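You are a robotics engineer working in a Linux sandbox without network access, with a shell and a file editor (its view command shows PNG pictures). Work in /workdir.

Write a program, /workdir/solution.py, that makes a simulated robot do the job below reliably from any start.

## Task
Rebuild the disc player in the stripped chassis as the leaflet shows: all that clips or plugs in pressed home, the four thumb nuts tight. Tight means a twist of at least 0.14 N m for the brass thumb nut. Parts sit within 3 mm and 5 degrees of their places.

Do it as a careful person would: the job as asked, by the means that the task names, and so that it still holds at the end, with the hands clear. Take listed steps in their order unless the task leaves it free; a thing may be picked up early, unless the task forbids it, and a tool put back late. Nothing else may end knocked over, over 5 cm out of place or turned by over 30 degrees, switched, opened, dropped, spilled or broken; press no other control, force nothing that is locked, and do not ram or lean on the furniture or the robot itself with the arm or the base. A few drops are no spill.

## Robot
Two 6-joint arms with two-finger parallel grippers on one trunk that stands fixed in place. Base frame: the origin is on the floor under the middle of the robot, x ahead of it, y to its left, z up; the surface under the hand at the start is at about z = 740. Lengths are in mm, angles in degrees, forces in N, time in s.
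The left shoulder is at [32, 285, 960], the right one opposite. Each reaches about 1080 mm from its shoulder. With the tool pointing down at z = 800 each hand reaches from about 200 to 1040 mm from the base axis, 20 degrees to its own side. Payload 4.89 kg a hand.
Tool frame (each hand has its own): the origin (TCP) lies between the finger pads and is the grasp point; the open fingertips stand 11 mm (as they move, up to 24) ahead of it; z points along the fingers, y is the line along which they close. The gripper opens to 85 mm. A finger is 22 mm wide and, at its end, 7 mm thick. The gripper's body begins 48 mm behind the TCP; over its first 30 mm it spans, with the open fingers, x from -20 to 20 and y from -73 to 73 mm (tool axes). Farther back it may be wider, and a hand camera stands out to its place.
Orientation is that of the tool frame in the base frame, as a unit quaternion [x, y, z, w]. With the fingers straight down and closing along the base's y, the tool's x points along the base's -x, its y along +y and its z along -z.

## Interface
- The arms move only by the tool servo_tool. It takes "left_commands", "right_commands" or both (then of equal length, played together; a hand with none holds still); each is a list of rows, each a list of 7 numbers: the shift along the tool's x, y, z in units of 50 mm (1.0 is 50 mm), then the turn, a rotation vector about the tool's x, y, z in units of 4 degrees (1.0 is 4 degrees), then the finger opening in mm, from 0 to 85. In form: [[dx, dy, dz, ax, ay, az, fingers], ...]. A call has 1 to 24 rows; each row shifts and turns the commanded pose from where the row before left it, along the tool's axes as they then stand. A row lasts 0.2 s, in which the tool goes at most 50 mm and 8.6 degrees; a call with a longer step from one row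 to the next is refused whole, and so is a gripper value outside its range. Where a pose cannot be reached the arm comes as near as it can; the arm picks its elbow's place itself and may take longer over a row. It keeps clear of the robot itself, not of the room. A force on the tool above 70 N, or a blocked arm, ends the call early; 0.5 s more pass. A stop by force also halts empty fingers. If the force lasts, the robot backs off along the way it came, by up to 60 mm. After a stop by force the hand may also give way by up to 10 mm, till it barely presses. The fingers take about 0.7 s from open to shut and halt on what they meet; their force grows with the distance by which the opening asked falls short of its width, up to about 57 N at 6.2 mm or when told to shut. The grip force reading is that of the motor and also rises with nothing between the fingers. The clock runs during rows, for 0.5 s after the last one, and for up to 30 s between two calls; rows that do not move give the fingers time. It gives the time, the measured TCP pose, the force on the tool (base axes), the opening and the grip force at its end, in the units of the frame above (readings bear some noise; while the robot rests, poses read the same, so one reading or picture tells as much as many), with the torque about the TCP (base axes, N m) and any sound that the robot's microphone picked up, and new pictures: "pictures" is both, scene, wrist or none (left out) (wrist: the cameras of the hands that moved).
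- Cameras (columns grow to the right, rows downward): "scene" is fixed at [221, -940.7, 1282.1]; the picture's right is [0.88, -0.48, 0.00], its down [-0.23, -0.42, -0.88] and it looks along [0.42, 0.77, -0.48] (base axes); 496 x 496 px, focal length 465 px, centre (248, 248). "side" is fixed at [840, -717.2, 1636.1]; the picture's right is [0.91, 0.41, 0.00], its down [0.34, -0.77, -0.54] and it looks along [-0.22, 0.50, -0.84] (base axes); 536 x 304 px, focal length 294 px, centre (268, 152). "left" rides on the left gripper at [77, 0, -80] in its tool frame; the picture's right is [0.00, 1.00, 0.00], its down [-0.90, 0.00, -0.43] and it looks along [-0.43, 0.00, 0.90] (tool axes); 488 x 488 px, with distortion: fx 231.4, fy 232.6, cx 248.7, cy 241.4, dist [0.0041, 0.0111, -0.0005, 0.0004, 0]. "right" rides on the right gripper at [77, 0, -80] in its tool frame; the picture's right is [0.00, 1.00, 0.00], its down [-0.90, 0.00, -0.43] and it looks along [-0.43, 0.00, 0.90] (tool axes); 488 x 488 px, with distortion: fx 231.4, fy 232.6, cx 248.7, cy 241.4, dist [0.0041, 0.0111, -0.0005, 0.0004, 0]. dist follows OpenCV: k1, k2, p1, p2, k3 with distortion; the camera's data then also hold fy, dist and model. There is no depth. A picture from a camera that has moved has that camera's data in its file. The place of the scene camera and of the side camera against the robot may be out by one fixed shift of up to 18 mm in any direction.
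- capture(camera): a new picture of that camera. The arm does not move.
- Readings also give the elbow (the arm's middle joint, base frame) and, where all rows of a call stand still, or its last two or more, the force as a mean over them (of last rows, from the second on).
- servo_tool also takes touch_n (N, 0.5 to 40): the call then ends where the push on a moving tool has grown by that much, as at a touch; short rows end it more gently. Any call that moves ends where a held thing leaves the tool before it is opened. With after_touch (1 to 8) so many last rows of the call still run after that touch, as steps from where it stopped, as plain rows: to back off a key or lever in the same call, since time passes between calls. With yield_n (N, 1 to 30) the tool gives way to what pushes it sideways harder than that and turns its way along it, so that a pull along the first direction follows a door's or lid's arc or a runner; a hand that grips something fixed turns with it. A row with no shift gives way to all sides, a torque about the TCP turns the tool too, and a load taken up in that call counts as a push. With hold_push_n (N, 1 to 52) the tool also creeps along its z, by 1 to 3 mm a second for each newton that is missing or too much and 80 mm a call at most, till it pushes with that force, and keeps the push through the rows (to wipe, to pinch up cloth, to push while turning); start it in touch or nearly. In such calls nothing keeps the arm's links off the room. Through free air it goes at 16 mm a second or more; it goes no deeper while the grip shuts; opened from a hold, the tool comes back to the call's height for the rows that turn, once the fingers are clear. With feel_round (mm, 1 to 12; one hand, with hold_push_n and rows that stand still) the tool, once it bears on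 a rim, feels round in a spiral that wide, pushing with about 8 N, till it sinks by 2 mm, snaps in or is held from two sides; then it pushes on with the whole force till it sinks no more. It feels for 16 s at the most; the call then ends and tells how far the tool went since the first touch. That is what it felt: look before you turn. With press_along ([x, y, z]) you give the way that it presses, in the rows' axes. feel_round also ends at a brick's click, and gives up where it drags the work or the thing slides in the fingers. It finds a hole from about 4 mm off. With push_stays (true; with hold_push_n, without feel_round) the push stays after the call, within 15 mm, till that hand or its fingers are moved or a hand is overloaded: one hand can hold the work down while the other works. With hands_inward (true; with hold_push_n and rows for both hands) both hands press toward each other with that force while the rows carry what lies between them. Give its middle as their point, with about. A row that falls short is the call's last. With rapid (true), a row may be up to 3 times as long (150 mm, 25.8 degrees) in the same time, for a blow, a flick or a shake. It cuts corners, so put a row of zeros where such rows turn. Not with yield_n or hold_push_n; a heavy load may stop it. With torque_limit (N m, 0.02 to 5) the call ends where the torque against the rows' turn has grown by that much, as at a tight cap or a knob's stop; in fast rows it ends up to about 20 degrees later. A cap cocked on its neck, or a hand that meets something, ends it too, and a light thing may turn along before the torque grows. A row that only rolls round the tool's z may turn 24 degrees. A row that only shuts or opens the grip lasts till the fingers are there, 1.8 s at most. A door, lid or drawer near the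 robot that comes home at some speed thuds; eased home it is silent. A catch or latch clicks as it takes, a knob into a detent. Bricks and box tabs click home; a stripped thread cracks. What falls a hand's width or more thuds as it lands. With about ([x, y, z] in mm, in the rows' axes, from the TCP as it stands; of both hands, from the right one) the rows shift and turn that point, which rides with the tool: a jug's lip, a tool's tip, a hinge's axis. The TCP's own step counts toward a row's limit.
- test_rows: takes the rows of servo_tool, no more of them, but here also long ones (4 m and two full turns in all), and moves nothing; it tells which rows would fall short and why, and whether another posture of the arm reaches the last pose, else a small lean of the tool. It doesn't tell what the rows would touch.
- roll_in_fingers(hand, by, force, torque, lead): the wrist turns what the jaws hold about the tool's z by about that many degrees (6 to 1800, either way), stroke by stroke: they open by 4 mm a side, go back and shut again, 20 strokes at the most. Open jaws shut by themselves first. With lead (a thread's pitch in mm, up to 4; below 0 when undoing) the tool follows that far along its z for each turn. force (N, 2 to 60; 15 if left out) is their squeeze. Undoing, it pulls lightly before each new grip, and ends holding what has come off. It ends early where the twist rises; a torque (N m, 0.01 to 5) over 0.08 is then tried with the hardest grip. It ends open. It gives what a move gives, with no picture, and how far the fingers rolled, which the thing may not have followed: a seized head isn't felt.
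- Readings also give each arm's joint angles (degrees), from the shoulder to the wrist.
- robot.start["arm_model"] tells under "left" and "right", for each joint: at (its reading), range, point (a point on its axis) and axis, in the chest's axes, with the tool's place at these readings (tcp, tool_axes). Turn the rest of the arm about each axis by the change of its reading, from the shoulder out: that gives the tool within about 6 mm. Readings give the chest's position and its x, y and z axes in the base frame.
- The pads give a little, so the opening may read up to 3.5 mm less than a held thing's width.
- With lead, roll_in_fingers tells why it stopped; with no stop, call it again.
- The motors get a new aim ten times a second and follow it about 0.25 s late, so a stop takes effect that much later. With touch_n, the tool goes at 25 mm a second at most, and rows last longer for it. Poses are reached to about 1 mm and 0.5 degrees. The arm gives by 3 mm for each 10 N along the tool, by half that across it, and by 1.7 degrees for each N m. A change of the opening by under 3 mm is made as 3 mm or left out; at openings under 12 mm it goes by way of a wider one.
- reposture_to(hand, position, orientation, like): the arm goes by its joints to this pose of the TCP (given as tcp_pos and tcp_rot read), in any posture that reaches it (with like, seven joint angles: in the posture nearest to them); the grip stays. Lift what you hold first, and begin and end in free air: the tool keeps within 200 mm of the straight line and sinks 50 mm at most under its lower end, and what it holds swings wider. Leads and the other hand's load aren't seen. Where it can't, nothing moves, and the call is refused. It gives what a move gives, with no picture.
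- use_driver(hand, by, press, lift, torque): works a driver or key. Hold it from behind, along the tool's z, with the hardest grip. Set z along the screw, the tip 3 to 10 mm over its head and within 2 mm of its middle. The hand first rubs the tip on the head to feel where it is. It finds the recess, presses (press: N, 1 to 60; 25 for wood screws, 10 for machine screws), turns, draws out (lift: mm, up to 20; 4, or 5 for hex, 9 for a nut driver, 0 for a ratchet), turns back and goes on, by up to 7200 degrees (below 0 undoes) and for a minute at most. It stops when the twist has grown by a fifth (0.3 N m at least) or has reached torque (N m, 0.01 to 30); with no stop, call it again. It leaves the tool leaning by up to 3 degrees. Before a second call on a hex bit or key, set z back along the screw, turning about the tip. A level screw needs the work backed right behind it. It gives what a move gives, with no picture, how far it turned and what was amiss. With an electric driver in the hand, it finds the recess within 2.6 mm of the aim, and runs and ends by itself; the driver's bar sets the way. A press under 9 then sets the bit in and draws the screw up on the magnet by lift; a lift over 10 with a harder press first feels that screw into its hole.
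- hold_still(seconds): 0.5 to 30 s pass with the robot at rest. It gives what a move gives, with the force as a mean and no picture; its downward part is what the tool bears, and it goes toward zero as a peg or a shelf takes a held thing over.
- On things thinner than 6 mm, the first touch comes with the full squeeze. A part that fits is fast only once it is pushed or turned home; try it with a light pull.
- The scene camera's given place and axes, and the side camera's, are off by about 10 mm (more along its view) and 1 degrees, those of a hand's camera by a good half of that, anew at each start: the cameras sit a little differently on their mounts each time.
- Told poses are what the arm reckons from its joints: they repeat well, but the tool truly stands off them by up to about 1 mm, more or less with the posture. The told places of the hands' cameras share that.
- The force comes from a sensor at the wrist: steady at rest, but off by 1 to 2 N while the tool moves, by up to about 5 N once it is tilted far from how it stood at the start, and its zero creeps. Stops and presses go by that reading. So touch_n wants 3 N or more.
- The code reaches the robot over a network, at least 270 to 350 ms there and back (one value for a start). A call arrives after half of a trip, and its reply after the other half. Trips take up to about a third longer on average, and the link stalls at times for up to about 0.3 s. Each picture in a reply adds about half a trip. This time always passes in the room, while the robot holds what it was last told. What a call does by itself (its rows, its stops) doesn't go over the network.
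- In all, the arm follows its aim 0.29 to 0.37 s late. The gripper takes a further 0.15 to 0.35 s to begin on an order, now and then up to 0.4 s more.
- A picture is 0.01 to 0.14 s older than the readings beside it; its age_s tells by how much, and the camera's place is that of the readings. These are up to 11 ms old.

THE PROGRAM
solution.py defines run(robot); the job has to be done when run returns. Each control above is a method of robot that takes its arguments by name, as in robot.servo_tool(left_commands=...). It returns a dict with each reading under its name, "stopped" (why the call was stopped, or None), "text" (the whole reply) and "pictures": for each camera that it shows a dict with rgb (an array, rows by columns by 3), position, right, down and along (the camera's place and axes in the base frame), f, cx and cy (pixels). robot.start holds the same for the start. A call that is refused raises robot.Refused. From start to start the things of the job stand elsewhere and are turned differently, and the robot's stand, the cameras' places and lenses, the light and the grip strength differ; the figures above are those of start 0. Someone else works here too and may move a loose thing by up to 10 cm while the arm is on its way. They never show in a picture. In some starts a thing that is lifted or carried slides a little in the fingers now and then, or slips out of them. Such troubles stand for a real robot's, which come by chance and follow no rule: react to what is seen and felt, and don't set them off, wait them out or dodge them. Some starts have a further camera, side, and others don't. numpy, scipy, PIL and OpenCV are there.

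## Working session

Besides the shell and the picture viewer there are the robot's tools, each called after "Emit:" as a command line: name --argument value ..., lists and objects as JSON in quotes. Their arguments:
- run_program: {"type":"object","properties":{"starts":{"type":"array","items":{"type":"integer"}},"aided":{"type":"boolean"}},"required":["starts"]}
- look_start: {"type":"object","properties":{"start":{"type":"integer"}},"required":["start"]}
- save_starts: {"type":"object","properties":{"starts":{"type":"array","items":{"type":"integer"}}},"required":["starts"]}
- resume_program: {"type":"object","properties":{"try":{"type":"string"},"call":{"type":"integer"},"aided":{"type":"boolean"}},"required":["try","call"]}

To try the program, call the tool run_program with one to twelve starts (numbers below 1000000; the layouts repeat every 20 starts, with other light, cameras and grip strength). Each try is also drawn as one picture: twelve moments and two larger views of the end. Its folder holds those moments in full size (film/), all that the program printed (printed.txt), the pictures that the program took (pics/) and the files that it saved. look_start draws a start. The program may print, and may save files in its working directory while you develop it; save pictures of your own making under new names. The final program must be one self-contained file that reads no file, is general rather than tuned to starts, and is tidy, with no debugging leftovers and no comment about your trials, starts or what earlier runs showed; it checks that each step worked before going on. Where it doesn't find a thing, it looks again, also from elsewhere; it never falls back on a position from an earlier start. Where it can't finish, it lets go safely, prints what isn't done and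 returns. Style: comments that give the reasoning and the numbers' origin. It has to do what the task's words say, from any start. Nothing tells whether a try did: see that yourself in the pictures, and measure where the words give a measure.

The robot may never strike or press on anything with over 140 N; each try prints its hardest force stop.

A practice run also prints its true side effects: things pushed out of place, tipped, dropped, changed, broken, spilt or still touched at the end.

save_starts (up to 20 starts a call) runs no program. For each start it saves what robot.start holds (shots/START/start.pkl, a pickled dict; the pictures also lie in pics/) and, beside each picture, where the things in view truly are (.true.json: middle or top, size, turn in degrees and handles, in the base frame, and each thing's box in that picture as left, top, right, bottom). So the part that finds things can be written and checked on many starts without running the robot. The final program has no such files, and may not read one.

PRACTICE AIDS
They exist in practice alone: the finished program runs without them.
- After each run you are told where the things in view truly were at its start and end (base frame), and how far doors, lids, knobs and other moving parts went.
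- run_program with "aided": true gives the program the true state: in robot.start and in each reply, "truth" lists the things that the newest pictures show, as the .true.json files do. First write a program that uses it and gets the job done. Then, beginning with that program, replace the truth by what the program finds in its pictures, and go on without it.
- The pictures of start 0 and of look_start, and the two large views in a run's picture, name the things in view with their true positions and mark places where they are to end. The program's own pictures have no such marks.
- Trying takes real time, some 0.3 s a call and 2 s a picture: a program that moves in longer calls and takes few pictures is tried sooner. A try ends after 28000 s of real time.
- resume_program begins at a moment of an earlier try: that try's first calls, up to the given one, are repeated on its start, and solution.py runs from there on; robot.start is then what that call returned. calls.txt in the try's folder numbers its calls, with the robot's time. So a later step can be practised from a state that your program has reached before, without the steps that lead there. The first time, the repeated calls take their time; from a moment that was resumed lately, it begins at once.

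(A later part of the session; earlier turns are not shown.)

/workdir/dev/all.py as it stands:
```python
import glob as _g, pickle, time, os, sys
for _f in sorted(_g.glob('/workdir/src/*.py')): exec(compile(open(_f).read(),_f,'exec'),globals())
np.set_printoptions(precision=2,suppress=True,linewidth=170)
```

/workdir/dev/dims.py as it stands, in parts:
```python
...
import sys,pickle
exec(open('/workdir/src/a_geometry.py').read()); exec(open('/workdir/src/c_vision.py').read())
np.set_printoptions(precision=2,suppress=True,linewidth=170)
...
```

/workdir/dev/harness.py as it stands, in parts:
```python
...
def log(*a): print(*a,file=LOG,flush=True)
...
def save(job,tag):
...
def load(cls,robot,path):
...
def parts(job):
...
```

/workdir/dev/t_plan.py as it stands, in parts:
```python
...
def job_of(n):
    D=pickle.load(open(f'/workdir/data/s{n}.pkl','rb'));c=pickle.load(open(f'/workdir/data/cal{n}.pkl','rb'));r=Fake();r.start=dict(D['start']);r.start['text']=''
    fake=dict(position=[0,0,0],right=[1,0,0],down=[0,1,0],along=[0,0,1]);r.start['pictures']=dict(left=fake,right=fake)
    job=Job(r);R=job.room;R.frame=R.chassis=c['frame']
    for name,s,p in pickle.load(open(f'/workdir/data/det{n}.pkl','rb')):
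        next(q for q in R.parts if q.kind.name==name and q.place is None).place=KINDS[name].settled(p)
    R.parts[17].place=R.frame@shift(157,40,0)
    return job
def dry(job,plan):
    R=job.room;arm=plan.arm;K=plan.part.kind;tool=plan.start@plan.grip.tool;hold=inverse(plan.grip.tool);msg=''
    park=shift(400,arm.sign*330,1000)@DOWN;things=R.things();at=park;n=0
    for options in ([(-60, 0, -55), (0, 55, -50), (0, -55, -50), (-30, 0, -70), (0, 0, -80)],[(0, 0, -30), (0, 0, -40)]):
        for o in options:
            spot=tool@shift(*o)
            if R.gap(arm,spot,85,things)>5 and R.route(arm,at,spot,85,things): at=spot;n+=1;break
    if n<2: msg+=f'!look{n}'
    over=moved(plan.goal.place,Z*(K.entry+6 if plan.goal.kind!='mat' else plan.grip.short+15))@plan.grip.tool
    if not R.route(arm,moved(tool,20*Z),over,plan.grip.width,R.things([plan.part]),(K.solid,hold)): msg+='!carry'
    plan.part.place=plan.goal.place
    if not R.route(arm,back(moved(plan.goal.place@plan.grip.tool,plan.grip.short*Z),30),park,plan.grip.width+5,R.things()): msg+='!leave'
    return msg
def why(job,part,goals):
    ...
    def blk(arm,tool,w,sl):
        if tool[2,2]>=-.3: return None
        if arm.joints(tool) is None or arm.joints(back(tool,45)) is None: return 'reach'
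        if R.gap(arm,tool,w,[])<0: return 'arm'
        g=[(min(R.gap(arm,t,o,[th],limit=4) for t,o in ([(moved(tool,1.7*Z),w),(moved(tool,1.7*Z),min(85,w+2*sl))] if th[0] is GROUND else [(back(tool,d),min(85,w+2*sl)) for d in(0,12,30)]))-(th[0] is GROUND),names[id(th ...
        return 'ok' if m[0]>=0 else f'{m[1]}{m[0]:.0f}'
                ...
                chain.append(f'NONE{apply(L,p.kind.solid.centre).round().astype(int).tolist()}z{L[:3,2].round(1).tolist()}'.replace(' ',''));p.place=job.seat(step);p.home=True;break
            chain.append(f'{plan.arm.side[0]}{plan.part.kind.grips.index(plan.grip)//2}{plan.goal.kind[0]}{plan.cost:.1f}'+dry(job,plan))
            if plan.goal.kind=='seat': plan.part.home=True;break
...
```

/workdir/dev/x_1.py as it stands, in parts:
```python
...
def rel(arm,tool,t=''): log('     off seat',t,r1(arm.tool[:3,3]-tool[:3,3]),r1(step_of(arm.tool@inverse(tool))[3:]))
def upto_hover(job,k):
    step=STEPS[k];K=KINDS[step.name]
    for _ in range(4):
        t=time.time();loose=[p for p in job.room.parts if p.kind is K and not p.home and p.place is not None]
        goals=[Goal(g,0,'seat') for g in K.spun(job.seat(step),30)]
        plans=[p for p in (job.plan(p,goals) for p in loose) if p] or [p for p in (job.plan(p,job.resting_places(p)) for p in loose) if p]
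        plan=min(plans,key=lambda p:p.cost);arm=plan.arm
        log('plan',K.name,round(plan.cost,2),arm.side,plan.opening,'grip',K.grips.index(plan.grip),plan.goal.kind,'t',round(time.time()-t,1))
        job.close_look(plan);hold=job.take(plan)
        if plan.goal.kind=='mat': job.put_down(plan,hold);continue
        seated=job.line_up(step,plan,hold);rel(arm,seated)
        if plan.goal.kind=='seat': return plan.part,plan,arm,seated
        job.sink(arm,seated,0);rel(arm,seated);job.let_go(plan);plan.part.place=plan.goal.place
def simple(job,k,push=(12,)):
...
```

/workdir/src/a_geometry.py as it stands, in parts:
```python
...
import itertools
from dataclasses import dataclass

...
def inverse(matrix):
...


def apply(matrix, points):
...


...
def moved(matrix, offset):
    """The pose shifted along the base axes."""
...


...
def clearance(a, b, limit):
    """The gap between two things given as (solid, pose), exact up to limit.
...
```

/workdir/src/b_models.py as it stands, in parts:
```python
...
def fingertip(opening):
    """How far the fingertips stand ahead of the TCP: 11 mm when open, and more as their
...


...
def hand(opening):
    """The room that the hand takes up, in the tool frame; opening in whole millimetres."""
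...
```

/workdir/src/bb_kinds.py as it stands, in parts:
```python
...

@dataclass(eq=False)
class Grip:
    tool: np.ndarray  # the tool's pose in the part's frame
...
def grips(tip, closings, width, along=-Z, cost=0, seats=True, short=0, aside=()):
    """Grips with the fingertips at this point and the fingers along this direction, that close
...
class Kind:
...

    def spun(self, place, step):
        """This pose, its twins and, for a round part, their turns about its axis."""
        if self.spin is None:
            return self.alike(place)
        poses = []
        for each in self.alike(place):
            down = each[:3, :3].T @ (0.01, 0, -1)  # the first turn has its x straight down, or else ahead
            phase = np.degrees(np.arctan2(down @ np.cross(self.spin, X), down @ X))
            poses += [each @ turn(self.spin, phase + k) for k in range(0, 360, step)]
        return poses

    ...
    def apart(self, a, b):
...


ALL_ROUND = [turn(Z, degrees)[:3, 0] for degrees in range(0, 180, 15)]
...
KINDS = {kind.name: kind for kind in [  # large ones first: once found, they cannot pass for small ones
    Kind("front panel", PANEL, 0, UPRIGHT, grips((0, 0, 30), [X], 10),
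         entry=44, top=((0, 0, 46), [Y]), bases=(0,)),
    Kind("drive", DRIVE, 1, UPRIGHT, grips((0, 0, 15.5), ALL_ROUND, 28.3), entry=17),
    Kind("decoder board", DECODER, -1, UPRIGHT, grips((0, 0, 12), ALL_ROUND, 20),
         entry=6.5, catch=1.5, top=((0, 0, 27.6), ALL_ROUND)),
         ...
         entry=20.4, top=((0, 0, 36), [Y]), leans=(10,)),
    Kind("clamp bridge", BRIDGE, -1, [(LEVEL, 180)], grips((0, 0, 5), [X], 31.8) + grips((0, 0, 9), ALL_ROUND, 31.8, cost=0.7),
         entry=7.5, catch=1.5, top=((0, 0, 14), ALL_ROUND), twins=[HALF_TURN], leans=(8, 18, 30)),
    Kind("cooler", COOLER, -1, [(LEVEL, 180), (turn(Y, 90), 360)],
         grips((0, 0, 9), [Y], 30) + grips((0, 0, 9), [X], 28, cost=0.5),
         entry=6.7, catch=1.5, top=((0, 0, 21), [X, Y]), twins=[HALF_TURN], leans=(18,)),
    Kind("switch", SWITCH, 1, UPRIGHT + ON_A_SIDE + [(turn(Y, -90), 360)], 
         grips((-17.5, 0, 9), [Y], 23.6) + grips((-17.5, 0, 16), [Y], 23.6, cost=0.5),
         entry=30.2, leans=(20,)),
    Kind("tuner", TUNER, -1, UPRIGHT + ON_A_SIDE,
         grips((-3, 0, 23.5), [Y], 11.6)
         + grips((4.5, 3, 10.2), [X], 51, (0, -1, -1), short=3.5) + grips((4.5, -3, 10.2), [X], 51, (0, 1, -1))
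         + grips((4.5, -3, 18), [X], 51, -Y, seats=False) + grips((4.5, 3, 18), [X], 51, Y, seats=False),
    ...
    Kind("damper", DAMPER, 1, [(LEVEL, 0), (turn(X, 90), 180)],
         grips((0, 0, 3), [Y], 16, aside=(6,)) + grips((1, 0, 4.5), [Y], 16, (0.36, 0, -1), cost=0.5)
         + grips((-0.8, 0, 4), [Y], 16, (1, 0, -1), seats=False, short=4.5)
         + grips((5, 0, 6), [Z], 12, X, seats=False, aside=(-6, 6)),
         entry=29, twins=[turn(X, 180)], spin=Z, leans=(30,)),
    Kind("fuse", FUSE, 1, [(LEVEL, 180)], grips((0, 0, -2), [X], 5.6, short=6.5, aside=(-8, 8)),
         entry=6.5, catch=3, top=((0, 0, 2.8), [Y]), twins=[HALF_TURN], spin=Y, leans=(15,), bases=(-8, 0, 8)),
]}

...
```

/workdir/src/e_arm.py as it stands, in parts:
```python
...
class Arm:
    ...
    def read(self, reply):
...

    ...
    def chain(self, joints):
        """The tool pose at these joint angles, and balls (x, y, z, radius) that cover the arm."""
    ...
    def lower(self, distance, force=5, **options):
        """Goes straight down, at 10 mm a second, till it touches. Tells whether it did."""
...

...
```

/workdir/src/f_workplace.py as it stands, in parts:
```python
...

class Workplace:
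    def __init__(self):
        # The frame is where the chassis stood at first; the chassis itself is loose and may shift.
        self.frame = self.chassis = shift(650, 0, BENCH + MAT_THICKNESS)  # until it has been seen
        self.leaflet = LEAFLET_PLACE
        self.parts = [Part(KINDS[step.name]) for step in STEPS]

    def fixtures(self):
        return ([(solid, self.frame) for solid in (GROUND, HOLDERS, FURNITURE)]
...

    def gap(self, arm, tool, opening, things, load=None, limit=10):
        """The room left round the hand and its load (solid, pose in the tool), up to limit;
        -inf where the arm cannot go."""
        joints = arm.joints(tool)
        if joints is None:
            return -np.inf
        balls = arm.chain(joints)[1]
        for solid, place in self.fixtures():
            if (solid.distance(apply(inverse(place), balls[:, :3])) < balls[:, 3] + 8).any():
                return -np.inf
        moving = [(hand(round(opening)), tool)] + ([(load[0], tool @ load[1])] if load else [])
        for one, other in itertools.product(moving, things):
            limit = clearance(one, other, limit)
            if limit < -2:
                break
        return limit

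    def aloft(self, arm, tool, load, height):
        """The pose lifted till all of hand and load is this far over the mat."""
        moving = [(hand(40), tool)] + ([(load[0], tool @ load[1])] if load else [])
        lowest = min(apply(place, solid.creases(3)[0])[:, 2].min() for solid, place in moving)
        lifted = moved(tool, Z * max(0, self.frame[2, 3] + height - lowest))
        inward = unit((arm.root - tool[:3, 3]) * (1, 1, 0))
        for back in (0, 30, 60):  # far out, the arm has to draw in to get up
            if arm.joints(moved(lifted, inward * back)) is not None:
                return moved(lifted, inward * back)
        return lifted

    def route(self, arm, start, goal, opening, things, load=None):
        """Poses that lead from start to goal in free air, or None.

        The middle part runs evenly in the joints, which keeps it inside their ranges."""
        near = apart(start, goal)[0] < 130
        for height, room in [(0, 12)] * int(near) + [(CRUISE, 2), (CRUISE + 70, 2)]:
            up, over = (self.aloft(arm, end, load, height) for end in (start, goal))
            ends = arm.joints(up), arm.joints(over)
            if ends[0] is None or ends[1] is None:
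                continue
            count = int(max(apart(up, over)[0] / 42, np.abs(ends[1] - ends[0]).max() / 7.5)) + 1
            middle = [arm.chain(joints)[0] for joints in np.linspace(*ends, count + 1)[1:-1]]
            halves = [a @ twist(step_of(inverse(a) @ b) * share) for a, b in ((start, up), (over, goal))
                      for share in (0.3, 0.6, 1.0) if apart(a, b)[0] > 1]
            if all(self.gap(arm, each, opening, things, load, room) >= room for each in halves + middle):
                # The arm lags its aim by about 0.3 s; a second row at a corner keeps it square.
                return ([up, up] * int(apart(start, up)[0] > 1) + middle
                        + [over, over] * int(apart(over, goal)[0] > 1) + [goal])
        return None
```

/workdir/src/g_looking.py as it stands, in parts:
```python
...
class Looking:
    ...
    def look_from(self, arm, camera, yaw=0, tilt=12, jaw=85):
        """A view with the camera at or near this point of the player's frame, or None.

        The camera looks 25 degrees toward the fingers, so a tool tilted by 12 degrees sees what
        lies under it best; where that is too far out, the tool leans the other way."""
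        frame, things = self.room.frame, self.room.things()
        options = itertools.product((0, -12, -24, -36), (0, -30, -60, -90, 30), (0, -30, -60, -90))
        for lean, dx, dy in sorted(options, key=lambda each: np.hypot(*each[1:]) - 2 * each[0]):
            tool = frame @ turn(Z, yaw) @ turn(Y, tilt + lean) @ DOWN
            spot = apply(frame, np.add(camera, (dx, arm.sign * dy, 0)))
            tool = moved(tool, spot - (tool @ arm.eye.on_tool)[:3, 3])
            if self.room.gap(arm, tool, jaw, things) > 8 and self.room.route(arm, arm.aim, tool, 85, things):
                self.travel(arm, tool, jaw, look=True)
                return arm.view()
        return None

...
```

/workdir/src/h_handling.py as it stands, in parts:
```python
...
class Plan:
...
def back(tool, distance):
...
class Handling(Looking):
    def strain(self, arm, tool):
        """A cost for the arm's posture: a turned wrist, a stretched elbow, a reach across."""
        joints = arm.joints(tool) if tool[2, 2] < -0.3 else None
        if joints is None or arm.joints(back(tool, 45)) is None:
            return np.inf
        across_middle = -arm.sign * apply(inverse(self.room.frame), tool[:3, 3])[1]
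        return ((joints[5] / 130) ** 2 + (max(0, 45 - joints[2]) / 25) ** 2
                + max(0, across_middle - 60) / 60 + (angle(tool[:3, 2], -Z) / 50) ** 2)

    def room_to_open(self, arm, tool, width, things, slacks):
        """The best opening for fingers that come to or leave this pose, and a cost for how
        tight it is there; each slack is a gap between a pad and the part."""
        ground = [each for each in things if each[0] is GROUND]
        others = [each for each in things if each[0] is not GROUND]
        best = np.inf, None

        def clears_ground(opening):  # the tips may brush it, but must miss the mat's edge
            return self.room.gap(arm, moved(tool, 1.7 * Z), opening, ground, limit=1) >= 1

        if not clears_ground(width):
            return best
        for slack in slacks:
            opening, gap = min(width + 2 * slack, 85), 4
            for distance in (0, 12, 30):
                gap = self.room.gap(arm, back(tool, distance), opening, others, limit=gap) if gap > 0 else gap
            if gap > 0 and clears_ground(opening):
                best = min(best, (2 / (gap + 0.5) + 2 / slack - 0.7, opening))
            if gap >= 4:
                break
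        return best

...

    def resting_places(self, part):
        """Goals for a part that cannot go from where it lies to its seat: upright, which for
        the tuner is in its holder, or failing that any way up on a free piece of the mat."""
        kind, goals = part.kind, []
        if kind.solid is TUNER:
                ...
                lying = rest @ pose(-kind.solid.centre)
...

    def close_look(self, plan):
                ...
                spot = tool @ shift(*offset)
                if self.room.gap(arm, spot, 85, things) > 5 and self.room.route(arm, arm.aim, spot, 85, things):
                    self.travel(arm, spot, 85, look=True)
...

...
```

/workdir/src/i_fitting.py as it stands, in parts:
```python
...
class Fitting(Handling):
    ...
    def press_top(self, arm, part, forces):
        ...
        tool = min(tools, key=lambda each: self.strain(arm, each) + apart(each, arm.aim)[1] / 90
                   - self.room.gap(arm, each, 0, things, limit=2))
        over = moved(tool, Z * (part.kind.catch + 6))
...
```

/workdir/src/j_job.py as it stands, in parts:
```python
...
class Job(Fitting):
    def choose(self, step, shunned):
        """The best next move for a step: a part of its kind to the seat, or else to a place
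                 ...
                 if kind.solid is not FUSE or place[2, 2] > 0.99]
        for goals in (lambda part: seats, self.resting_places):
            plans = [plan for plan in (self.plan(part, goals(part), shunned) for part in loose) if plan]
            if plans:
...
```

```bash
cd /workdir; python - <<'EOF'
import re
p='src/bb_kinds.py';s=open(p).read()
s=s.replace('''    Kind("clamp bridge", BRIDGE, -1, [(LEVEL, 180)], grips((0, 0, 5), [X], 31.8) + grips((0, 0, 9), ALL_ROUND, 31.8, cost=0.7),
''','''    Kind("clamp bridge", BRIDGE, -1, [(LEVEL, 180)],
         grips((0, 0, 5), [X], 31.8) + grips((0, 0, 9), ALL_ROUND, 31.8, cost=0.7)
         + grips((5.5, 0, 8.8), [Y], 31.8, (0.3, 0, -1), seats=False),
''')
s=s.replace('''grips((0, 0, 9), [Y], 30) + grips((0, 0, 9), [X], 28, cost=0.5),''','''grips((0, 0, 9), [Y], 30) + grips((0, 0, 9), [X], 28, cost=0.5)
         + grips((0, 0, 11), [Y], 30, (0.36, 0, -1), seats=False) + grips((0, 0, 11), [X], 28, (0, 0.36, -1), seats=False),''')
s=s.replace('''grips((-17.5, 0, 9), [Y], 23.6) + grips((-17.5, 0, 16), [Y], 23.6, cost=0.5),''','''grips((-17.5, 0, 9), [Y], 23.6) + grips((-17.5, 0, 16), [Y], 23.6, cost=0.5)
         + grips((-17, 0, 13), [Y], 23.6, (0.36, 0, -1), seats=False)
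         + sum((grips((0, 0, 16), [Y], 37.8, (way * 0.36, 0, -1), seats=False)
                + grips((0, way * 23.5, 15), [X], 10.5, (0, -way * 0.36, -1), seats=False, cost=1)
                + grips((0, way * 26.5, 17), [X], 10.5, (0, way * 0.36, -1), seats=False, cost=1) for way in (-1, 1)), []),''')
s=s.replace('''grips((0, 0, 3), [Y], 16, aside=(6,)) + grips((1, 0, 4.5), [Y], 16, (0.36, 0, -1), cost=0.5)''','''grips((0, 0, 3), [Y], 16, aside=(6,)) + grips((1, 0, 4.5), [Y], 16, (0.36, 0, -1), cost=0.5)
         + grips((6, 0, 5.5), [Y], 16, (0.27, 0, -1), seats=False) + grips((4, 0, 6), [Y], 16, X, seats=False, aside=(6,))''')
s=s.replace('''+ grips((5, 0, 6), [Z], 12, X, seats=False, aside=(-6, 6)),''','''+ grips((5, 0, 6), [Z], 12, X, seats=False, aside=(-6, 6))
         + grips((-1, 0, 6), [Z], 12, X, seats=False, cost=1, aside=(-6, 6)),''')
s=s.replace('''    Kind("fuse", FUSE, 1, [(LEVEL, 180)], grips((0, 0, -2), [X], 5.6, short=6.5, aside=(-8, 8)),''','''    Kind("fuse", FUSE, 1, [(LEVEL, 180)],
         grips((0, 0, -2), [X], 5.6, short=6.5, aside=(8,)) + grips((0, 19, -2), [X], 6.2, seats=False, cost=1)
         + grips((0, 0, -2), [Y], 32, seats=False, aside=(5, 9)),''')
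open(p,'w').write(s)

p='src/f_workplace.py';s=open(p).read()
a=s.index('    def gap(');b=s.index('    def aloft(')
s=s[:a]+'''    def reaches(self, arm, tool):
        """Whether the arm gets to this pose with its links clear of the furniture."""
        joints = arm.joints(tool)
        if joints is None:
            return False
        balls = arm.chain(joints)[1]
        return not any((solid.distance(apply(inverse(place), balls[:, :3])) < balls[:, 3] + 8).any()
                       for solid, place in self.fixtures())

    def free(self, arm, tool, opening, things, room, load=None):
        """Whether the arm gets to this pose with so much room round the hand and its load."""
        return self.reaches(arm, tool) and gap(tool, opening, things, room, load) >= room

'''+s[b:]
s=s.replace('''class Workplace:''','''def gap(tool, opening, things, limit, load=None):
    """The room left round the hand and its load (solid, pose in the tool), up to limit."""
    moving = [(hand(round(opening)), tool)] + ([(load[0], tool @ load[1])] if load else [])
    for one, other in itertools.product(moving, things):
        limit = clearance(one, other, limit)
        if limit < -2:
            break
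    return limit


class Workplace:''')
s=s.replace('self.gap(arm, each, opening, things, load, room) >= room','self.free(arm, each, opening, things, room, load)')
open(p,'w').write(s)

p='src/g_looking.py';s=open(p).read()
s=s.replace('self.room.gap(arm, tool, jaw, things) > 8','self.room.free(arm, tool, jaw, things, 8)')
open(p,'w').write(s)
p='src/i_fitting.py';s=open(p).read()
s=s.replace('self.room.gap(arm, each, 0, things, limit=2)','gap(each, 0, things, 2)')
open(p,'w').write(s)

p='src/h_handling.py';s=open(p).read()
s=s.replace('self.room.gap(arm, spot, 85, things) > 5','self.room.free(arm, spot, 85, things, 5)')
a=s.index('    def room_to_open(');b=s.index('    def resting_places(')
s=s[:a]+'''    def clears_ground(self, tool, opening):
        """The fingertips may brush the ground, but must miss the mat's edge."""
        return gap(moved(tool, 1.7 * Z), opening, [(GROUND, self.room.frame)], 1) >= 1

    def room_to_open(self, arm, tool, width, things, slacks):
        """The best opening for fingers that come to or leave this pose, and a cost for how
        tight it is there; each slack is a gap between a pad and the part."""
        best = np.inf, None
        if not all(self.room.reaches(arm, back(tool, distance)) for distance in (30, 0)):
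            return best
        for slack in slacks:
            opening = min(width + 2 * slack, 85)
            least = 4 if self.clears_ground(tool, opening) else 0
            for distance in (0, 12, 30):
                least = gap(back(tool, distance), opening, things[1:], least) if least > 0 else least
            if least > 0:
                best = min(best, (2 / (least + 0.5) + 2 / slack - 0.7, opening))
            if least >= 4:
                break
        return best

    def plan(self, part, goals, shunned=()):
        """The cheapest way to take a part up and let it go at one of the goals, or None.
        Tool poses like the shunned ones have failed before, and cost more."""
        kind, things, best = part.kind, self.room.things(but=[part]), None
        starts, ways = kind.spun(part.place, 15), []
        for grip in kind.grips:
            wanted = [goal for goal in goals if (grip.seats or goal.kind == "mat")
                      and (goal.place @ grip.tool)[2, 2] < STEEPEST]
            upright = [start for start in starts if wanted and (start @ grip.tool)[2, 2] < STEEPEST
                       and all(self.clears_ground(start @ grip.tool, grip.width + more) for more in (0, 5))]
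            for arm in self.arms.values():
                takes = [(self.strain(arm, start @ grip.tool) + grip.cost, start) for start in upright]
                takes = [(cost + sum(2 * (apart(start @ grip.tool, each)[1] < 20) for each in shunned), start)
                         for cost, start in takes if cost < np.inf]
                ends = sorted(((goal.cost + self.strain(arm, goal.place @ grip.tool), goal)
                               for goal in wanted if takes), key=first)
                ways += [(cost + ends[0][0], cost, arm, grip, start, ends) for cost, start in takes]
        leaving = {}
        for bound, cost, arm, grip, start, ends in sorted(ways, key=first):
            if bound >= (best.cost if best else np.inf):
                break
            tight, opening = self.room_to_open(arm, start @ grip.tool, grip.width, things, (6, 4, 2.5))
            for end, goal in ends:
                if cost + tight + end >= (best.cost if best else np.inf):
                    break
                if (arm, grip, goal) not in leaving:
                    tool = moved(goal.place @ grip.tool, grip.short * Z)
                    leaving[arm, grip, goal] = self.room_to_open(arm, tool, grip.width, things, (2,))[0]
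                total = cost + tight + end + leaving[arm, grip, goal]
                if total < (best.cost if best else np.inf):
                    best = Plan(total, part, arm, grip, start, opening, goal)
        return best

'''+s[b:]
s=s.replace('''@dataclass(eq=False)
class Goal:''','''STEEPEST = -np.cos(np.radians(62))  # the tool leans no farther from straight down


@dataclass(eq=False)
class Goal:''')
s=s.replace("joints = arm.joints(tool) if tool[2, 2] < -0.3 else None","joints = arm.joints(tool)")
open(p,'w').write(s)

p='dev/t_plan.py';s=open(p).read()
s=s.replace("R.gap(arm,spot,85,things)>5","R.free(arm,spot,85,things,5)").replace("if R.gap(arm,tool,w,[])<0: return 'arm'","if not R.reaches(arm,tool) or not R.reaches(arm,back(tool,30)): return 'arm'").replace("R.gap(arm,t,o,[th],limit=4)","gap(t,o,[th],4)").replace("tool[2,2]>=-.3","tool[2,2]>=STEEPEST")
s=s.replace("    R.parts[17].place=","    lf=pickle.load(open('/workdir/data/leaf.pkl','rb'));R.leaflet=lf.get(n,R.leaflet)\n    R.parts[17].place=")
open(p,'w').write(s)
EOF
cat > dev/t_self.py <<'EOF'
exec(open('/workdir/dev/all.py').read())
# each grip: clearance of the opened hand from the part, and pad overlap area on both sides
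for K in KINDS.values():
    out=[]
    for k,g in enumerate(K.grips[::2]):
        c=min(clearance((hand(round(g.width+5)),back(g.tool,d)),(K.solid,np.eye(4)),3) for d in(0,5,10))
        tip=fingertip(g.width);u,v=np.meshgrid(np.arange(-10.75,11,.5),np.arange(tip-37,tip,.5))
        ar=[(K.solid.distance(apply(g.tool,np.c_[u.ravel(),np.full(u.size,s*(g.width/2-.6)),v.ravel()]))<0).sum()/4 for s in(-1,1)]
        out.append(f'{k}:{c:.1f}/{ar[0]:.0f},{ar[1]:.0f}')
    print(K.name,' '.join(out[:2]+out[-1:] if len(out)>11 and K.solid in(DRIVE,DECODER,BRIDGE) else out))
EOF
python dev/t_self.py; python -c "
import pickle;print(list(pickle.load(open('/workdir/data/leaf.pkl','rb')).keys()))"
(python dev/t_plan.py 20 21 22 23 24 25 26 27 28 29 > /tmp/a.txt 2>&1 &  python dev/t_plan.py 30 31 32 33 34 35 36 37 38 39 > /tmp/b.txt 2>&1; wait); cat /tmp/a.txt /tmp/b.txt
```

```text
front panel 0:2.5/341,341
drive 0:2.3/28,28 1:2.1/28,28 11:2.1/28,28
decoder board 0:2.5/108,108 1:2.5/108,108 11:2.5/108,108
mains board 0:2.4/346,346 1:2.3/341,341
display 0:2.3/198,275 1:2.3/43,43 2:1.2/143,143 3:1.2/143,143 4:1.2/143,143
clamp bridge 0:2.6/76,76 1:2.6/40,40 13:2.1/57,57
cooler 0:2.5/253,253 1:2.5/69,69 2:2.5/226,226 3:2.5/72,72
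switch 0:1.2/188,188 1:1.2/98,98 2:1.5/107,107 3:2.6/82,82 4:1.4/42,42 5:0.6/76,76 6:2.6/82,82 7:1.4/42,42 8:0.6/76,76
tuner 0:2.7/66,66 1:2.5/106,43 2:2.5/106,43 3:2.5/166,43 4:2.5/166,43
thumb nut 0:2.4/28,28 1:2.4/52,52 2:2.4/52,52 3:2.4/48,48 4:2.6/81,198 5:2.6/79,158 6:2.6/79,158
damper 0:2.5/51,51 1:2.5/51,51 2:2.5/46,46 3:2.5/48,48 4:2.5/78,78 5:2.5/72,72 6:2.5/42,42 7:2.5/171,171 8:2.5/146,146 9:2.5/146,146 10:2.5/80,80 11:2.5/71,71 12:2.5/71,71
fuse 0:2.4/78,78 1:2.4/70,70 2:2.4/26,26 3:2.5/26,26 4:2.5/26,26 5:2.5/22,22
[20, 21, 22, 23, 24, 25, 26, 27, 28, 29, 30, 31, 32, 33, 34, 35, 36, 37, 38, 39]
0 11s  tune:r2h3.9>r0s3.7 damp:l5m8.0!look0>l6m2.4>l0s1.0 disp:r2m7.0>r1s3.0
1 8s  tune:r2h4.7>r0s2.0 damp:NONE[-122,334,-2]z[-0.1,-0.0,1.0] nut:r2m1.7>r0s1.0 disp:r1s4.1
2 11s  tune:r2h2.9>r0s2.0 disp:r1s4.3
3 8s  tune:r2h3.5>r0s2.0 damp:NONE[51,453,-1]z[0.7,-0.7,0.0] disp:r1s3.0
4 11s  swit:l3m1.4!look0>l0s2.4 tune:r2h2.7>r0s2.0 damp:l11m9.1>l6m2.8>l0s0.9 damp:r10m15.7>r6m2.6>r0s0.9 disp:r1s3.5
5 11s  tune:r2h3.2>r0s2.0 disp:r2m7.0>r1s3.0
6 9s  fuse:NONE[215,250,-3]z[0.3,0.0,0.9] tune:r2h7.0!look1>r0s2.0 damp:l6m3.0>l0s0.9 damp:l4m6.8>l6m2.5>l0s1.0
7 10s  fuse:NONE[217,250,-5]z[0.3,-0.1,1.0] tune:r2h3.4>r0s2.0 disp:r2m7.3>r1s3.0
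8 10s  swit:l4m2.2>l0s1.4 fuse:l5m2.0>l0s1.9 tune:r2h3.3>r0s2.0 disp:r1s4.3
9 10s  fuse:l4m1.5>l0s2.0 damp:l3m1.4>l0s0.9 damp:l5m8.1>l6m2.9>l0s1.0 disp:r1s3.6
10 10s  tune:r2h3.4>r0s2.0 damp:l10m7.8>l6m2.8>l0s1.0 brid:r13m1.1>r0s1.5 disp:r2m7.2>r1s3.0
11 11s  damp:l10m7.9>l6m3.0>l0s0.9 damp:l5m9.1>l6m2.6>l0s1.0 disp:r1s3.9
12 10s  fuse:l0s3.9 tune:r2h3.8>r0s2.0 disp:r2m7.2>r1s3.0
13 9s  cool:r2m1.3>r0s1.0 disp:r1s4.4
14 12s  swit:l2m1.3>l0s2.4 tune:r2h3.4>r0s2.0
15 11s  tune:r4m7.2>r2h3.3>r0s2.0
16 10s  tune:r2h2.8>r1s2.9
17 9s  tune:r2h2.7>r0s2.0 damp:l4m7.5>l6m2.5>l0s1.0 disp:r1s3.4
18 9s  tune:r2h3.3>r0s2.0 damp:l11m9.6>l6m2.8>l0s1.0 disp:r1s3.9
19 10s  fuse:l1s3.1 tune:r2h3.1>r0s2.0 disp:r1s3.7
```

```bash
cd /workdir; W=1 python dev/t_plan.py 21 23 26 27 2>&1 | cut -c1-200
```

```text
   damper
    grip 0 {'GROUND-4': 46, 'reach': 2} False -> {'ok': 62, 'CHASSIS-1': 6, 'reach': 4}
    grip 1 {'GROUND-4': 41, 'GROUND-3': 2, 'GROUND-1': 2, 'reach': 2, 'GROUND-0': 1} False -> {'ok': 57, 'reach': 12, 'CHASSIS-1': 2, 'CHASSIS-2': 1}
    grip 2 {'GROUND-5': 30, 'GROUND-4': 5, 'GROUND-2': 4, 'GROUND-0': 3, 'GROUND-1': 2} False -> {'ok': 44, 'reach': 16, 'arm': 6, 'CHASSIS-1': 4}
    grip 3 {'GROUND-4': 30, 'GROUND-2': 8, 'GROUND-3': 6, 'reach': 2, 'GROUND-1': 1} False -> {'ok': 34, 'reach': 14}
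    grip 6 {'GROUND-5': 17, 'arm': 12, 'reach': 11, 'GROUND-8': 2, 'GROUND-4': 2} False -> {'ok': 46, 'reach': 44, 'arm': 30, 'CHASSIS-4': 4}
1 15s  tune:r2h4.7>r0s2.0 damp:NONE[-122,334,-2]z[-0.1,-0.0,1.0] nut:r2m1.7>r0s1.0 disp:r1s4.1
   damper
    grip 4 {'arm': 24, 'GROUND-5': 8, 'GROUND-9': 4} False -> {'ok': 92, 'reach': 4}
    grip 5 {'arm': 24, 'GROUND-5': 6, 'GROUND-9': 4, 'GROUND-4': 2} False -> {'ok': 92, 'reach': 4}
    grip 6 {'arm': 14, 'reach': 4, 'GROUND-6': 3, 'GROUND-4': 2, 'GROUND-5': 2} False -> {'ok': 50, 'reach': 49, 'arm': 24, 'CHASSIS-3': 3}
    grip 7 {'arm': 24, 'GROUND-4': 6, 'GROUND-5': 4, 'DRIVE-8': 2} False -> {'ok': 92, 'reach': 4}
    grip 8 {'arm': 24, 'GROUND-2': 5, 'GROUND-5': 4, 'GROUND-8': 1, 'DRIVE-8': 1} False -> {'ok': 92, 'reach': 4}
    grip 9 {'arm': 24, 'GROUND-2': 5, 'GROUND-5': 4, 'DRIVE-9': 1, 'DRIVE-8': 1} False -> {'ok': 92, 'reach': 4}
    grip 10 {'arm': 24, 'GROUND-2': 4, 'GROUND-5': 4, 'GROUND-4': 2, 'DRIVE-8': 2} False -> {'ok': 92, 'reach': 4}
    grip 11 {'arm': 22, 'GROUND-4': 4, 'GROUND-1': 4, 'GROUND-5': 1, 'GROUND-24': 1} False -> {'ok': 92, 'reach': 4}
    grip 12 {'arm': 22, 'GROUND-1': 4, 'GROUND-4': 4, 'GROUND-2': 1, 'DRIVE-10': 1} False -> {'ok': 92, 'reach': 4}
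3 14s  tune:r2h3.5>r0s2.0 damp:NONE[51,453,-1]z[0.7,-0.7,0.0] disp:r1s3.0
   fuse
    grip 0 {'reach': 12, 'GROUND-5': 8, 'GROUND-2': 4, 'GROUND-4': 4, 'HOLDERS-10': 4} False -> {'ok': 54, 'MAINS-1': 4, 'MAINS-0': 4, 'SWITCH-16': 4}
    grip 1 {'reach': 12, 'GROUND-5': 6, 'arm': 4, 'GROUND-3': 4, 'LEAFLET-4': 2} False -> {'ok': 50, 'MAINS-1': 8, 'MAINS-2': 4, 'SWITCH-16': 4}
    grip 2 {'reach': 12, 'GROUND-5': 6, 'GROUND-3': 4, 'arm': 4, 'GROUND-6': 4} False -> {'ok': 46, 'reach': 2}
    grip 3 {'reach': 12, 'GROUND-4': 6, 'GROUND-1': 4, 'GROUND-6': 4, 'GROUND-8': 4} False -> {'ok': 46, 'reach': 2}
    grip 4 {'reach': 12, 'GROUND-5': 5, 'arm': 4, 'GROUND-2': 3, 'GROUND-1': 2} False -> {'ok': 46, 'reach': 2}
    grip 5 {'reach': 12, 'GROUND-2': 6, 'GROUND-1': 4, 'arm': 4, 'GROUND-6': 3} False -> {'ok': 46, 'reach': 2}
6 11s  fuse:NONE[215,250,-3]z[0.3,0.0,0.9] tune:r2h7.0!look1>r0s2.0 damp:l6m3.0>l0s0.9 damp:l4m6.8>l6m2.5>l0s1.0
   fuse
    grip 0 {'reach': 12, 'GROUND-5': 8, 'LEAFLET-15': 4, 'GROUND-4': 4, 'HOLDERS-10': 4} False -> {'ok': 54, 'MAINS-1': 4, 'MAINS-0': 4, 'SWITCH-16': 4}
    grip 1 {'reach': 12, 'GROUND-5': 8, 'arm': 4, 'LEAFLET-19': 2, 'GROUND-9': 2} False -> {'ok': 50, 'MAINS-1': 8, 'MAINS-2': 4, 'SWITCH-16': 4}
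    grip 2 {'reach': 12, 'GROUND-5': 8, 'GROUND-9': 4, 'arm': 4, 'LEAFLET-17': 2} False -> {'ok': 46, 'reach': 2}
    grip 3 {'reach': 12, 'GROUND-5': 10, 'LEAFLET-14': 4, 'GROUND-6': 4, 'arm': 4} False -> {'ok': 46, 'reach': 2}
    grip 4 {'reach': 12, 'GROUND-5': 8, 'arm': 6, 'GROUND-4': 2, 'GROUND-10': 2} False -> {'ok': 46, 'reach': 2}
    grip 5 {'reach': 12, 'arm': 6, 'GROUND-2': 3, 'GROUND-5': 3, 'GROUND-3': 2} False -> {'ok': 46, 'reach': 2}
7 13s  fuse:NONE[217,250,-5]z[0.3,-0.1,1.0] tune:r2h3.4>r0s2.0 disp:r2m7.3>r1s3.0
```

```bash
cd /workdir; cat > /tmp/q.py <<'EOF'
__name__='x'
exec(open('/workdir/dev/t_plan.py').read())
for n in (26,27):
    job=job_of(n);R=job.room;p=R.parts[3];L=inverse(R.frame)@p.place
    print(n,R.frame[:3,3],apply(L,[(0,-16,0),(0,16,0)]),'leaf',R.leaflet[:3,3],apply(R.leaflet,[(0,211,0),(0,211,300)]))
    names={id(v):k for k,v in globals().items() if isinstance(v,Solid)};arm=job.arms[1]
    for k,g in enumerate(p.kind.grips):
        for s in p.kind.spun(p.place,15):
            t=s@g.tool
            if t[2,2]<-.95 and arm.joints(t) is not None:
                T=inverse(R.frame)@t
                print(k,T[:3,3].round(),T[:3,0].round(1),T[:3,2].round(2),R.reaches(arm,t),[(names[id(th[0])],round(gap(moved(t,1.7*Z) if th[0] is GROUND else t,g.width+5,[th],4),1)) for th in R.things([p]) if gap(t,g.width+5,[th],2)<2]) if k in(4,5,6,7,10,11) else 0
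EOF
python /tmp/q.py
```

```text
26 [626.63 -24.55 747.31] [[223.09 263.63  -6.65]
 [207.   236.75  -0.12]] leaf [225.7   -9.81  -4.03] [[223.75 201.18  -3.12]
 [368.97 201.39 259.39]]
4 [208. 238.  22.] [-0.5 -0.8  0.2] [-0.1  -0.18 -0.98] True [('GROUND', np.float64(-2.2))]
4 [227. 270.  15.] [ 0.5  0.8 -0.2] [-0.1  -0.18 -0.98] True [('GROUND', np.float64(-1.9))]
5 [208. 238.  22.] [ 0.5  0.8 -0.2] [-0.1  -0.18 -0.98] True [('GROUND', np.float64(-2.2))]
5 [227. 270.  15.] [-0.5 -0.8  0.2] [-0.1  -0.18 -0.98] True [('GROUND', np.float64(-1.9))]
6 [217. 254.  18.] [ 0.9 -0.5  0. ] [-0.1  -0.18 -0.98] True [('GROUND', np.float64(-0.4))]
6 [217. 254.  18.] [-0.9  0.5 -0. ] [-0.1  -0.18 -0.98] True [('GROUND', np.float64(-0.4))]
7 [217. 254.  18.] [-0.9  0.5 -0. ] [-0.1  -0.18 -0.98] True [('GROUND', np.float64(-0.4))]
7 [217. 254.  18.] [ 0.9 -0.5  0. ] [-0.1  -0.18 -0.98] True [('GROUND', np.float64(-0.4))]
10 [225. 249.  18.] [ 0.9 -0.5  0. ] [-0.1  -0.18 -0.98] True [('GROUND', np.float64(-0.4)), ('LEAFLET', np.float64(-2.0))]
10 [209. 259.  18.] [-0.9  0.5 -0. ] [-0.1  -0.18 -0.98] True [('GROUND', np.float64(-0.5))]
11 [225. 249.  18.] [-0.9  0.5 -0. ] [-0.1  -0.18 -0.98] True [('GROUND', np.float64(-0.4))]
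11 [209. 259.  18.] [ 0.9 -0.5  0. ] [-0.1  -0.18 -0.98] True [('GROUND', np.float64(-0.5))]
27 [577.98 -74.   747.9 ] [[224.23 264.27  -5.48]
 [209.77 235.73  -5.46]] leaf [217.44  -1.55  -3.05] [[217.28 209.45  -3.48]
 [364.06 210.08 258.16]]
4 [213. 231.  16.] [-0.5 -0.9  0. ] [-0.22  0.11 -0.97] True [('GROUND', np.float64(-3.9)), ('LEAFLET', np.float64(-16.6))]
4 [208. 233.  17.] [-0.5 -0.9  0. ] [ 0.01 -0.   -1.  ] True [('GROUND', np.float64(-3.6)), ('LEAFLET', np.float64(-3.7))]
4 [203. 236.  16.] [-0.5 -0.9  0. ] [ 0.24 -0.12 -0.96] True [('GROUND', np.float64(-3.8))]
4 [220. 270.  16.] [ 0.5  0.9 -0. ] [ 0.24 -0.12 -0.96] True [('GROUND', np.float64(-1.1))]
4 [225. 267.  17.] [ 0.5  0.9 -0. ] [ 0.01 -0.   -1.  ] True [('GROUND', np.float64(0.4))]
4 [231. 264.  16.] [ 0.5  0.9 -0. ] [-0.22  0.11 -0.97] True [('GROUND', np.float64(-0.9)), ('LEAFLET', np.float64(-1.9))]
5 [213. 231.  16.] [ 0.5  0.9 -0. ] [-0.22  0.11 -0.97] True [('GROUND', np.float64(-3.9)), ('LEAFLET', np.float64(-16.6))]
5 [208. 233.  17.] [ 0.5  0.9 -0. ] [ 0.01 -0.   -1.  ] True [('GROUND', np.float64(-3.6)), ('LEAFLET', np.float64(-3.7))]
5 [203. 236.  16.] [ 0.5  0.9 -0. ] [ 0.24 -0.12 -0.96] True [('GROUND', np.float64(-3.8))]
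5 [220. 270.  16.] [-0.5 -0.9  0. ] [ 0.24 -0.12 -0.96] True [('GROUND', np.float64(-1.1))]
5 [225. 267.  17.] [-0.5 -0.9  0. ] [ 0.01 -0.   -1.  ] True [('GROUND', np.float64(0.4))]
5 [231. 264.  16.] [-0.5 -0.9  0. ] [-0.22  0.11 -0.97] True [('GROUND', np.float64(-0.9)), ('LEAFLET', np.float64(-1.9))]
6 [222. 248.  15.] [ 0.9 -0.4 -0.3] [-0.22  0.11 -0.97] True [('GROUND', np.float64(-3.6)), ('LEAFLET', np.float64(-32.1))]
6 [217. 250.  16.] [ 0.9 -0.5  0. ] [ 0.01 -0.   -1.  ] True [('GROUND', np.float64(-3.9)), ('LEAFLET', np.float64(-13.6))]
6 [212. 253.  15.] [ 0.9 -0.4  0.3] [ 0.24 -0.12 -0.96] True [('GROUND', np.float64(-3.9))]
6 [212. 253.  15.] [-0.9  0.4 -0.3] [ 0.24 -0.12 -0.96] True [('GROUND', np.float64(-3.9))]
6 [217. 250.  16.] [-0.9  0.5 -0. ] [ 0.01 -0.   -1.  ] True [('GROUND', np.float64(-3.9))]
6 [222. 248.  15.] [-0.9  0.4  0.3] [-0.22  0.11 -0.97] True [('GROUND', np.float64(-3.6)), ('LEAFLET', np.float64(-13.3))]
7 [222. 248.  15.] [-0.9  0.4  0.3] [-0.22  0.11 -0.97] True [('GROUND', np.float64(-3.6)), ('LEAFLET', np.float64(-13.3))]
7 [217. 250.  16.] [-0.9  0.5 -0. ] [ 0.01 -0.   -1.  ] True [('GROUND', np.float64(-3.9))]
7 [212. 253.  15.] [-0.9  0.4 -0.3] [ 0.24 -0.12 -0.96] True [('GROUND', np.float64(-3.9))]
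7 [212. 253.  15.] [ 0.9 -0.4  0.3] [ 0.24 -0.12 -0.96] True [('GROUND', np.float64(-3.9))]
7 [217. 250.  16.] [ 0.9 -0.5  0. ] [ 0.01 -0.   -1.  ] True [('GROUND', np.float64(-3.9)), ('LEAFLET', np.float64(-13.6))]
7 [222. 248.  15.] [ 0.9 -0.4 -0.3] [-0.22  0.11 -0.97] True [('GROUND', np.float64(-3.6)), ('LEAFLET', np.float64(-32.1))]
10 [230. 244.  13.] [ 0.9 -0.4 -0.3] [-0.22  0.11 -0.97] False [('GROUND', np.float64(-2.2)), ('LEAFLET', np.float64(-36.4))]
10 [225. 246.  16.] [ 0.9 -0.5  0. ] [ 0.01 -0.   -1.  ] True [('GROUND', np.float64(-1.3)), ('LEAFLET', np.float64(-19.3))]
10 [220. 249.  18.] [ 0.9 -0.4  0.3] [ 0.24 -0.12 -0.96] True [('GROUND', np.float64(-1.5)), ('LEAFLET', np.float64(-0.1))]
10 [204. 257.  13.] [-0.9  0.4 -0.3] [ 0.24 -0.12 -0.96] True [('GROUND', np.float64(-3.7))]
10 [209. 254.  16.] [-0.9  0.5 -0. ] [ 0.01 -0.   -1.  ] True [('GROUND', np.float64(-4.0))]
10 [214. 252.  18.] [-0.9  0.4  0.3] [-0.22  0.11 -0.97] True [('GROUND', np.float64(-3.7)), ('LEAFLET', np.float64(-8.9))]
11 [230. 244.  13.] [-0.9  0.4  0.3] [-0.22  0.11 -0.97] False [('GROUND', np.float64(-2.2)), ('LEAFLET', np.float64(-13.8))]
11 [225. 246.  16.] [-0.9  0.5 -0. ] [ 0.01 -0.   -1.  ] True [('GROUND', np.float64(-1.3)), ('LEAFLET', np.float64(-0.3))]
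11 [220. 249.  18.] [-0.9  0.4 -0.3] [ 0.24 -0.12 -0.96] True [('GROUND', np.float64(-1.5))]
11 [204. 257.  13.] [ 0.9 -0.4  0.3] [ 0.24 -0.12 -0.96] True [('GROUND', np.float64(-3.7))]
11 [209. 254.  16.] [ 0.9 -0.5  0. ] [ 0.01 -0.   -1.  ] True [('GROUND', np.float64(-4.0)), ('LEAFLET', np.float64(-10.0))]
11 [214. 252.  18.] [ 0.9 -0.4 -0.3] [-0.22  0.11 -0.97] True [('GROUND', np.float64(-3.7)), ('LEAFLET', np.float64(-27.2))]
```

```bash
cd /workdir; python - <<'EOF'
p='src/bb_kinds.py';s=open(p).read()
s=s.replace('''+ grips((0, 19, -2), [X], 6.2, seats=False, cost=1)''','''+ grips((0, 19, -1.5), [X], 6.2, seats=False, cost=1)
         + grips((0, 19, -1), [X], 6.2, (0, 0.2, -1), seats=False, cost=1)''')
s=s.replace("grips((0, 0, 3), [Y], 16, aside=(6,))","grips((0, 0, 3), [Y], 16, aside=(5, 8))")
s=s.replace('''    def spun(self, place, step):
        """This pose, its twins and, for a round part, their turns about its axis."""''','''    def spun(self, place, step, ahead=X):
        """This pose, its twins and, for a round part, their turns about its axis. The first turn
        has its x downward or, if the axis stands nearly upright, ahead."""''')
s=s.replace('''            down = each[:3, :3].T @ (0.01, 0, -1)  # the first turn has its x straight down, or else ahead
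            phase = np.degrees(np.arctan2(down @ np.cross(self.spin, X), down @ X))''','''            toward = each[:3, :3].T @ (ahead if abs(each[2, :3] @ self.spin) > 0.97 else -Z)
            phase = np.degrees(np.arctan2(toward @ np.cross(self.spin, X), toward @ X))''')
open(p,'w').write(s)
p='src/h_handling.py';s=open(p).read()
s=s.replace('''    def plan(self, part, goals, shunned=()):
        """The cheapest way to take a part up and let it go at one of the goals, or None.
        Tool poses like the shunned ones have failed before, and cost more."""''','''    def plan(self, part, goals, shunned=(), shallower=0):
        """The cheapest way to take a part up and let it go at one of the goals, or None.
        Tool poses like the shunned ones have failed before, and cost more."""''')
s=s.replace('''kind.spun(part.place, 15), []
        for grip in kind.grips:''','''kind.spun(part.place, 15, self.room.frame[:3, 0]), []
        for grip in (replace(grip, tool=back(grip.tool, shallower)) for grip in kind.grips):''')
open(p,'w').write(s)
p='src/a_geometry.py';s=open(p).read()
s=s.replace("from dataclasses import dataclass","from dataclasses import dataclass, replace")
open(p,'w').write(s)
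p='src/j_job.py';s=open(p).read()
s=s.replace('''        for goals in (lambda part: seats, self.resting_places):
            plans = [plan for plan in (self.plan(part, goals(part), shunned) for part in loose) if plan]''','''        for goals, shallower in [(seats, 0), (None, 0), (None, 1.5), (None, 3)]:
            plans = [self.plan(part, goals or self.resting_places(part), shunned, shallower) for part in loose]
            plans = [plan for plan in plans if plan]''')
open(p,'w').write(s)
p='dev/t_plan.py';s=open(p).read()
s=s.replace("{plan.part.kind.grips.index(plan.grip)//2}","{gname(plan)}")
open(p,'w').write(s)
open('dev/all.py','a').write('''def gname(plan):
    for d in(0,1.5,3):
        for k,g in enumerate(plan.part.kind.grips):
            if np.allclose(back(g.tool,d),plan.grip.tool) and g.width==plan.grip.width: return str(k//2)+(f'-{d}' if d else '')
''')
EOF
(python dev/t_plan.py 20 21 22 23 24 25 26 27 28 29 > /tmp/a.txt 2>&1 &  python dev/t_plan.py 30 31 32 33 34 35 36 37 38 39 > /tmp/b.txt 2>&1; wait); cat /tmp/a.txt /tmp/b.txt
```

```text
0 12s  tune:r2h3.9>r0s3.7 damp:l6m8.0!look0>l7m2.4>l0s1.0 disp:r2m7.0>r1s3.0
1 10s  tune:r2h4.7>r0s2.0 nut:r2m1.7>r0s1.0 disp:r1s4.1
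2 12s  tune:r2h2.9>r0s2.0 disp:r1s4.3
3 10s  tune:r2h3.5>r0s2.0 damp:l13-1.5m8.8>l7m2.8>l0s1.0 disp:r1s3.0
4 11s  swit:l3m1.4!look0>l0s2.4 tune:r2h2.7>r0s2.0 damp:l12m9.1>l7m2.8>l0s0.9 damp:r6m15.0>r7m2.4>r0s0.9 disp:r1s3.5
5 11s  tune:r2h3.2>r0s2.0 disp:r2m7.0>r1s3.0
6 10s  fuse:l4-1.5m0.9>l0s2.0 tune:r2h7.0!look1>r0s2.0 damp:l7m3.0>l0s0.9 damp:l5m6.8>l7m2.5>l0s1.0
7 11s  fuse:l2-1.5m2.6>l0s1.5 tune:r2h3.4>r0s2.0 disp:r2m7.3>r1s3.0
8 11s  swit:l4m2.2>l0s1.4 fuse:l6m2.0>l0s1.9 tune:r2h3.3>r0s2.0 disp:r1s4.3
9 9s  fuse:l5m1.5>l0s2.0 damp:l6m8.1>l7m2.9>l0s1.0 disp:r1s3.6
10 10s  tune:r2h3.4>r0s2.0 damp:l11m7.8>l7m2.8>l0s1.0 brid:r13m1.1>r0s1.5 disp:r2m7.2>r1s3.0
11 11s  damp:l11m7.9>l7m3.0>l0s0.9 damp:l6m9.1>l7m2.6>l0s1.0 disp:r1s3.9
12 11s  fuse:l0s3.9 tune:r2h3.8>r0s2.0 disp:r2m7.2>r1s3.0
13 9s  cool:r2m1.3>r0s1.0 disp:r1s4.4
14 12s  swit:l2m1.3>l0s2.4 tune:r2h3.4>r0s2.0
15 11s  tune:r4m7.2>r2h3.3>r0s2.0
16 10s  tune:r2h2.8>r1s2.9
17 9s  tune:r2h2.7>r0s2.0 damp:l5m7.5>l7m2.5>l0s1.0 disp:r1s3.4
18 10s  tune:r2h3.3>r0s2.0 damp:l12m9.6>l7m2.8>l0s1.0 disp:r1s3.9
19 10s  fuse:l1s3.1 tune:r2h3.1>r0s2.0 disp:r1s3.7
```

```bash
cd /workdir; python - <<'EOF'
p='dev/x_1.py';s=open(p).read()
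a=s.index("        t=time.time();loose");b=s.index("        job.close_look")
s=s[:a]+'''        t=time.time();plan=job.choose(step,());arm=plan.arm
        log('plan',K.name,round(plan.cost,2),arm.side,plan.opening,'grip',gname(plan),plan.goal.kind,'t',round(time.time()-t,1))
'''+s[b:]
open(p,'w').write(s)
EOF
cat > dev/x_2.py <<'EOF'
exec(open('/workdir/dev/x_1.py').read())
def run(robot):
    job=load(Job,robot,'/workdir/runs/018_start11/ck220.pkl');SHOW[0]=1
    try:
        parts(job)
        simple(job,9,(8,))
        simple(job,10,(10,20))
        save(job,'nut')
        part,plan,arm,seated=upto_hover(job,11)
        save(job,'over stud')
        arm.lower(8,4);rel(arm,seated)
        for k in range(4):
            arm.read(job.robot.roll_in_fingers(hand=arm.side,by=1800 if k else 360,force=15,torque=0.18,lead=0.8));rel(arm,seated);log(arm.reply['text'])
            arm.aim=arm.tool
    except Exception: log(traceback.format_exc())
    save(job,'end')
EOF
```

```text
(no output)
```

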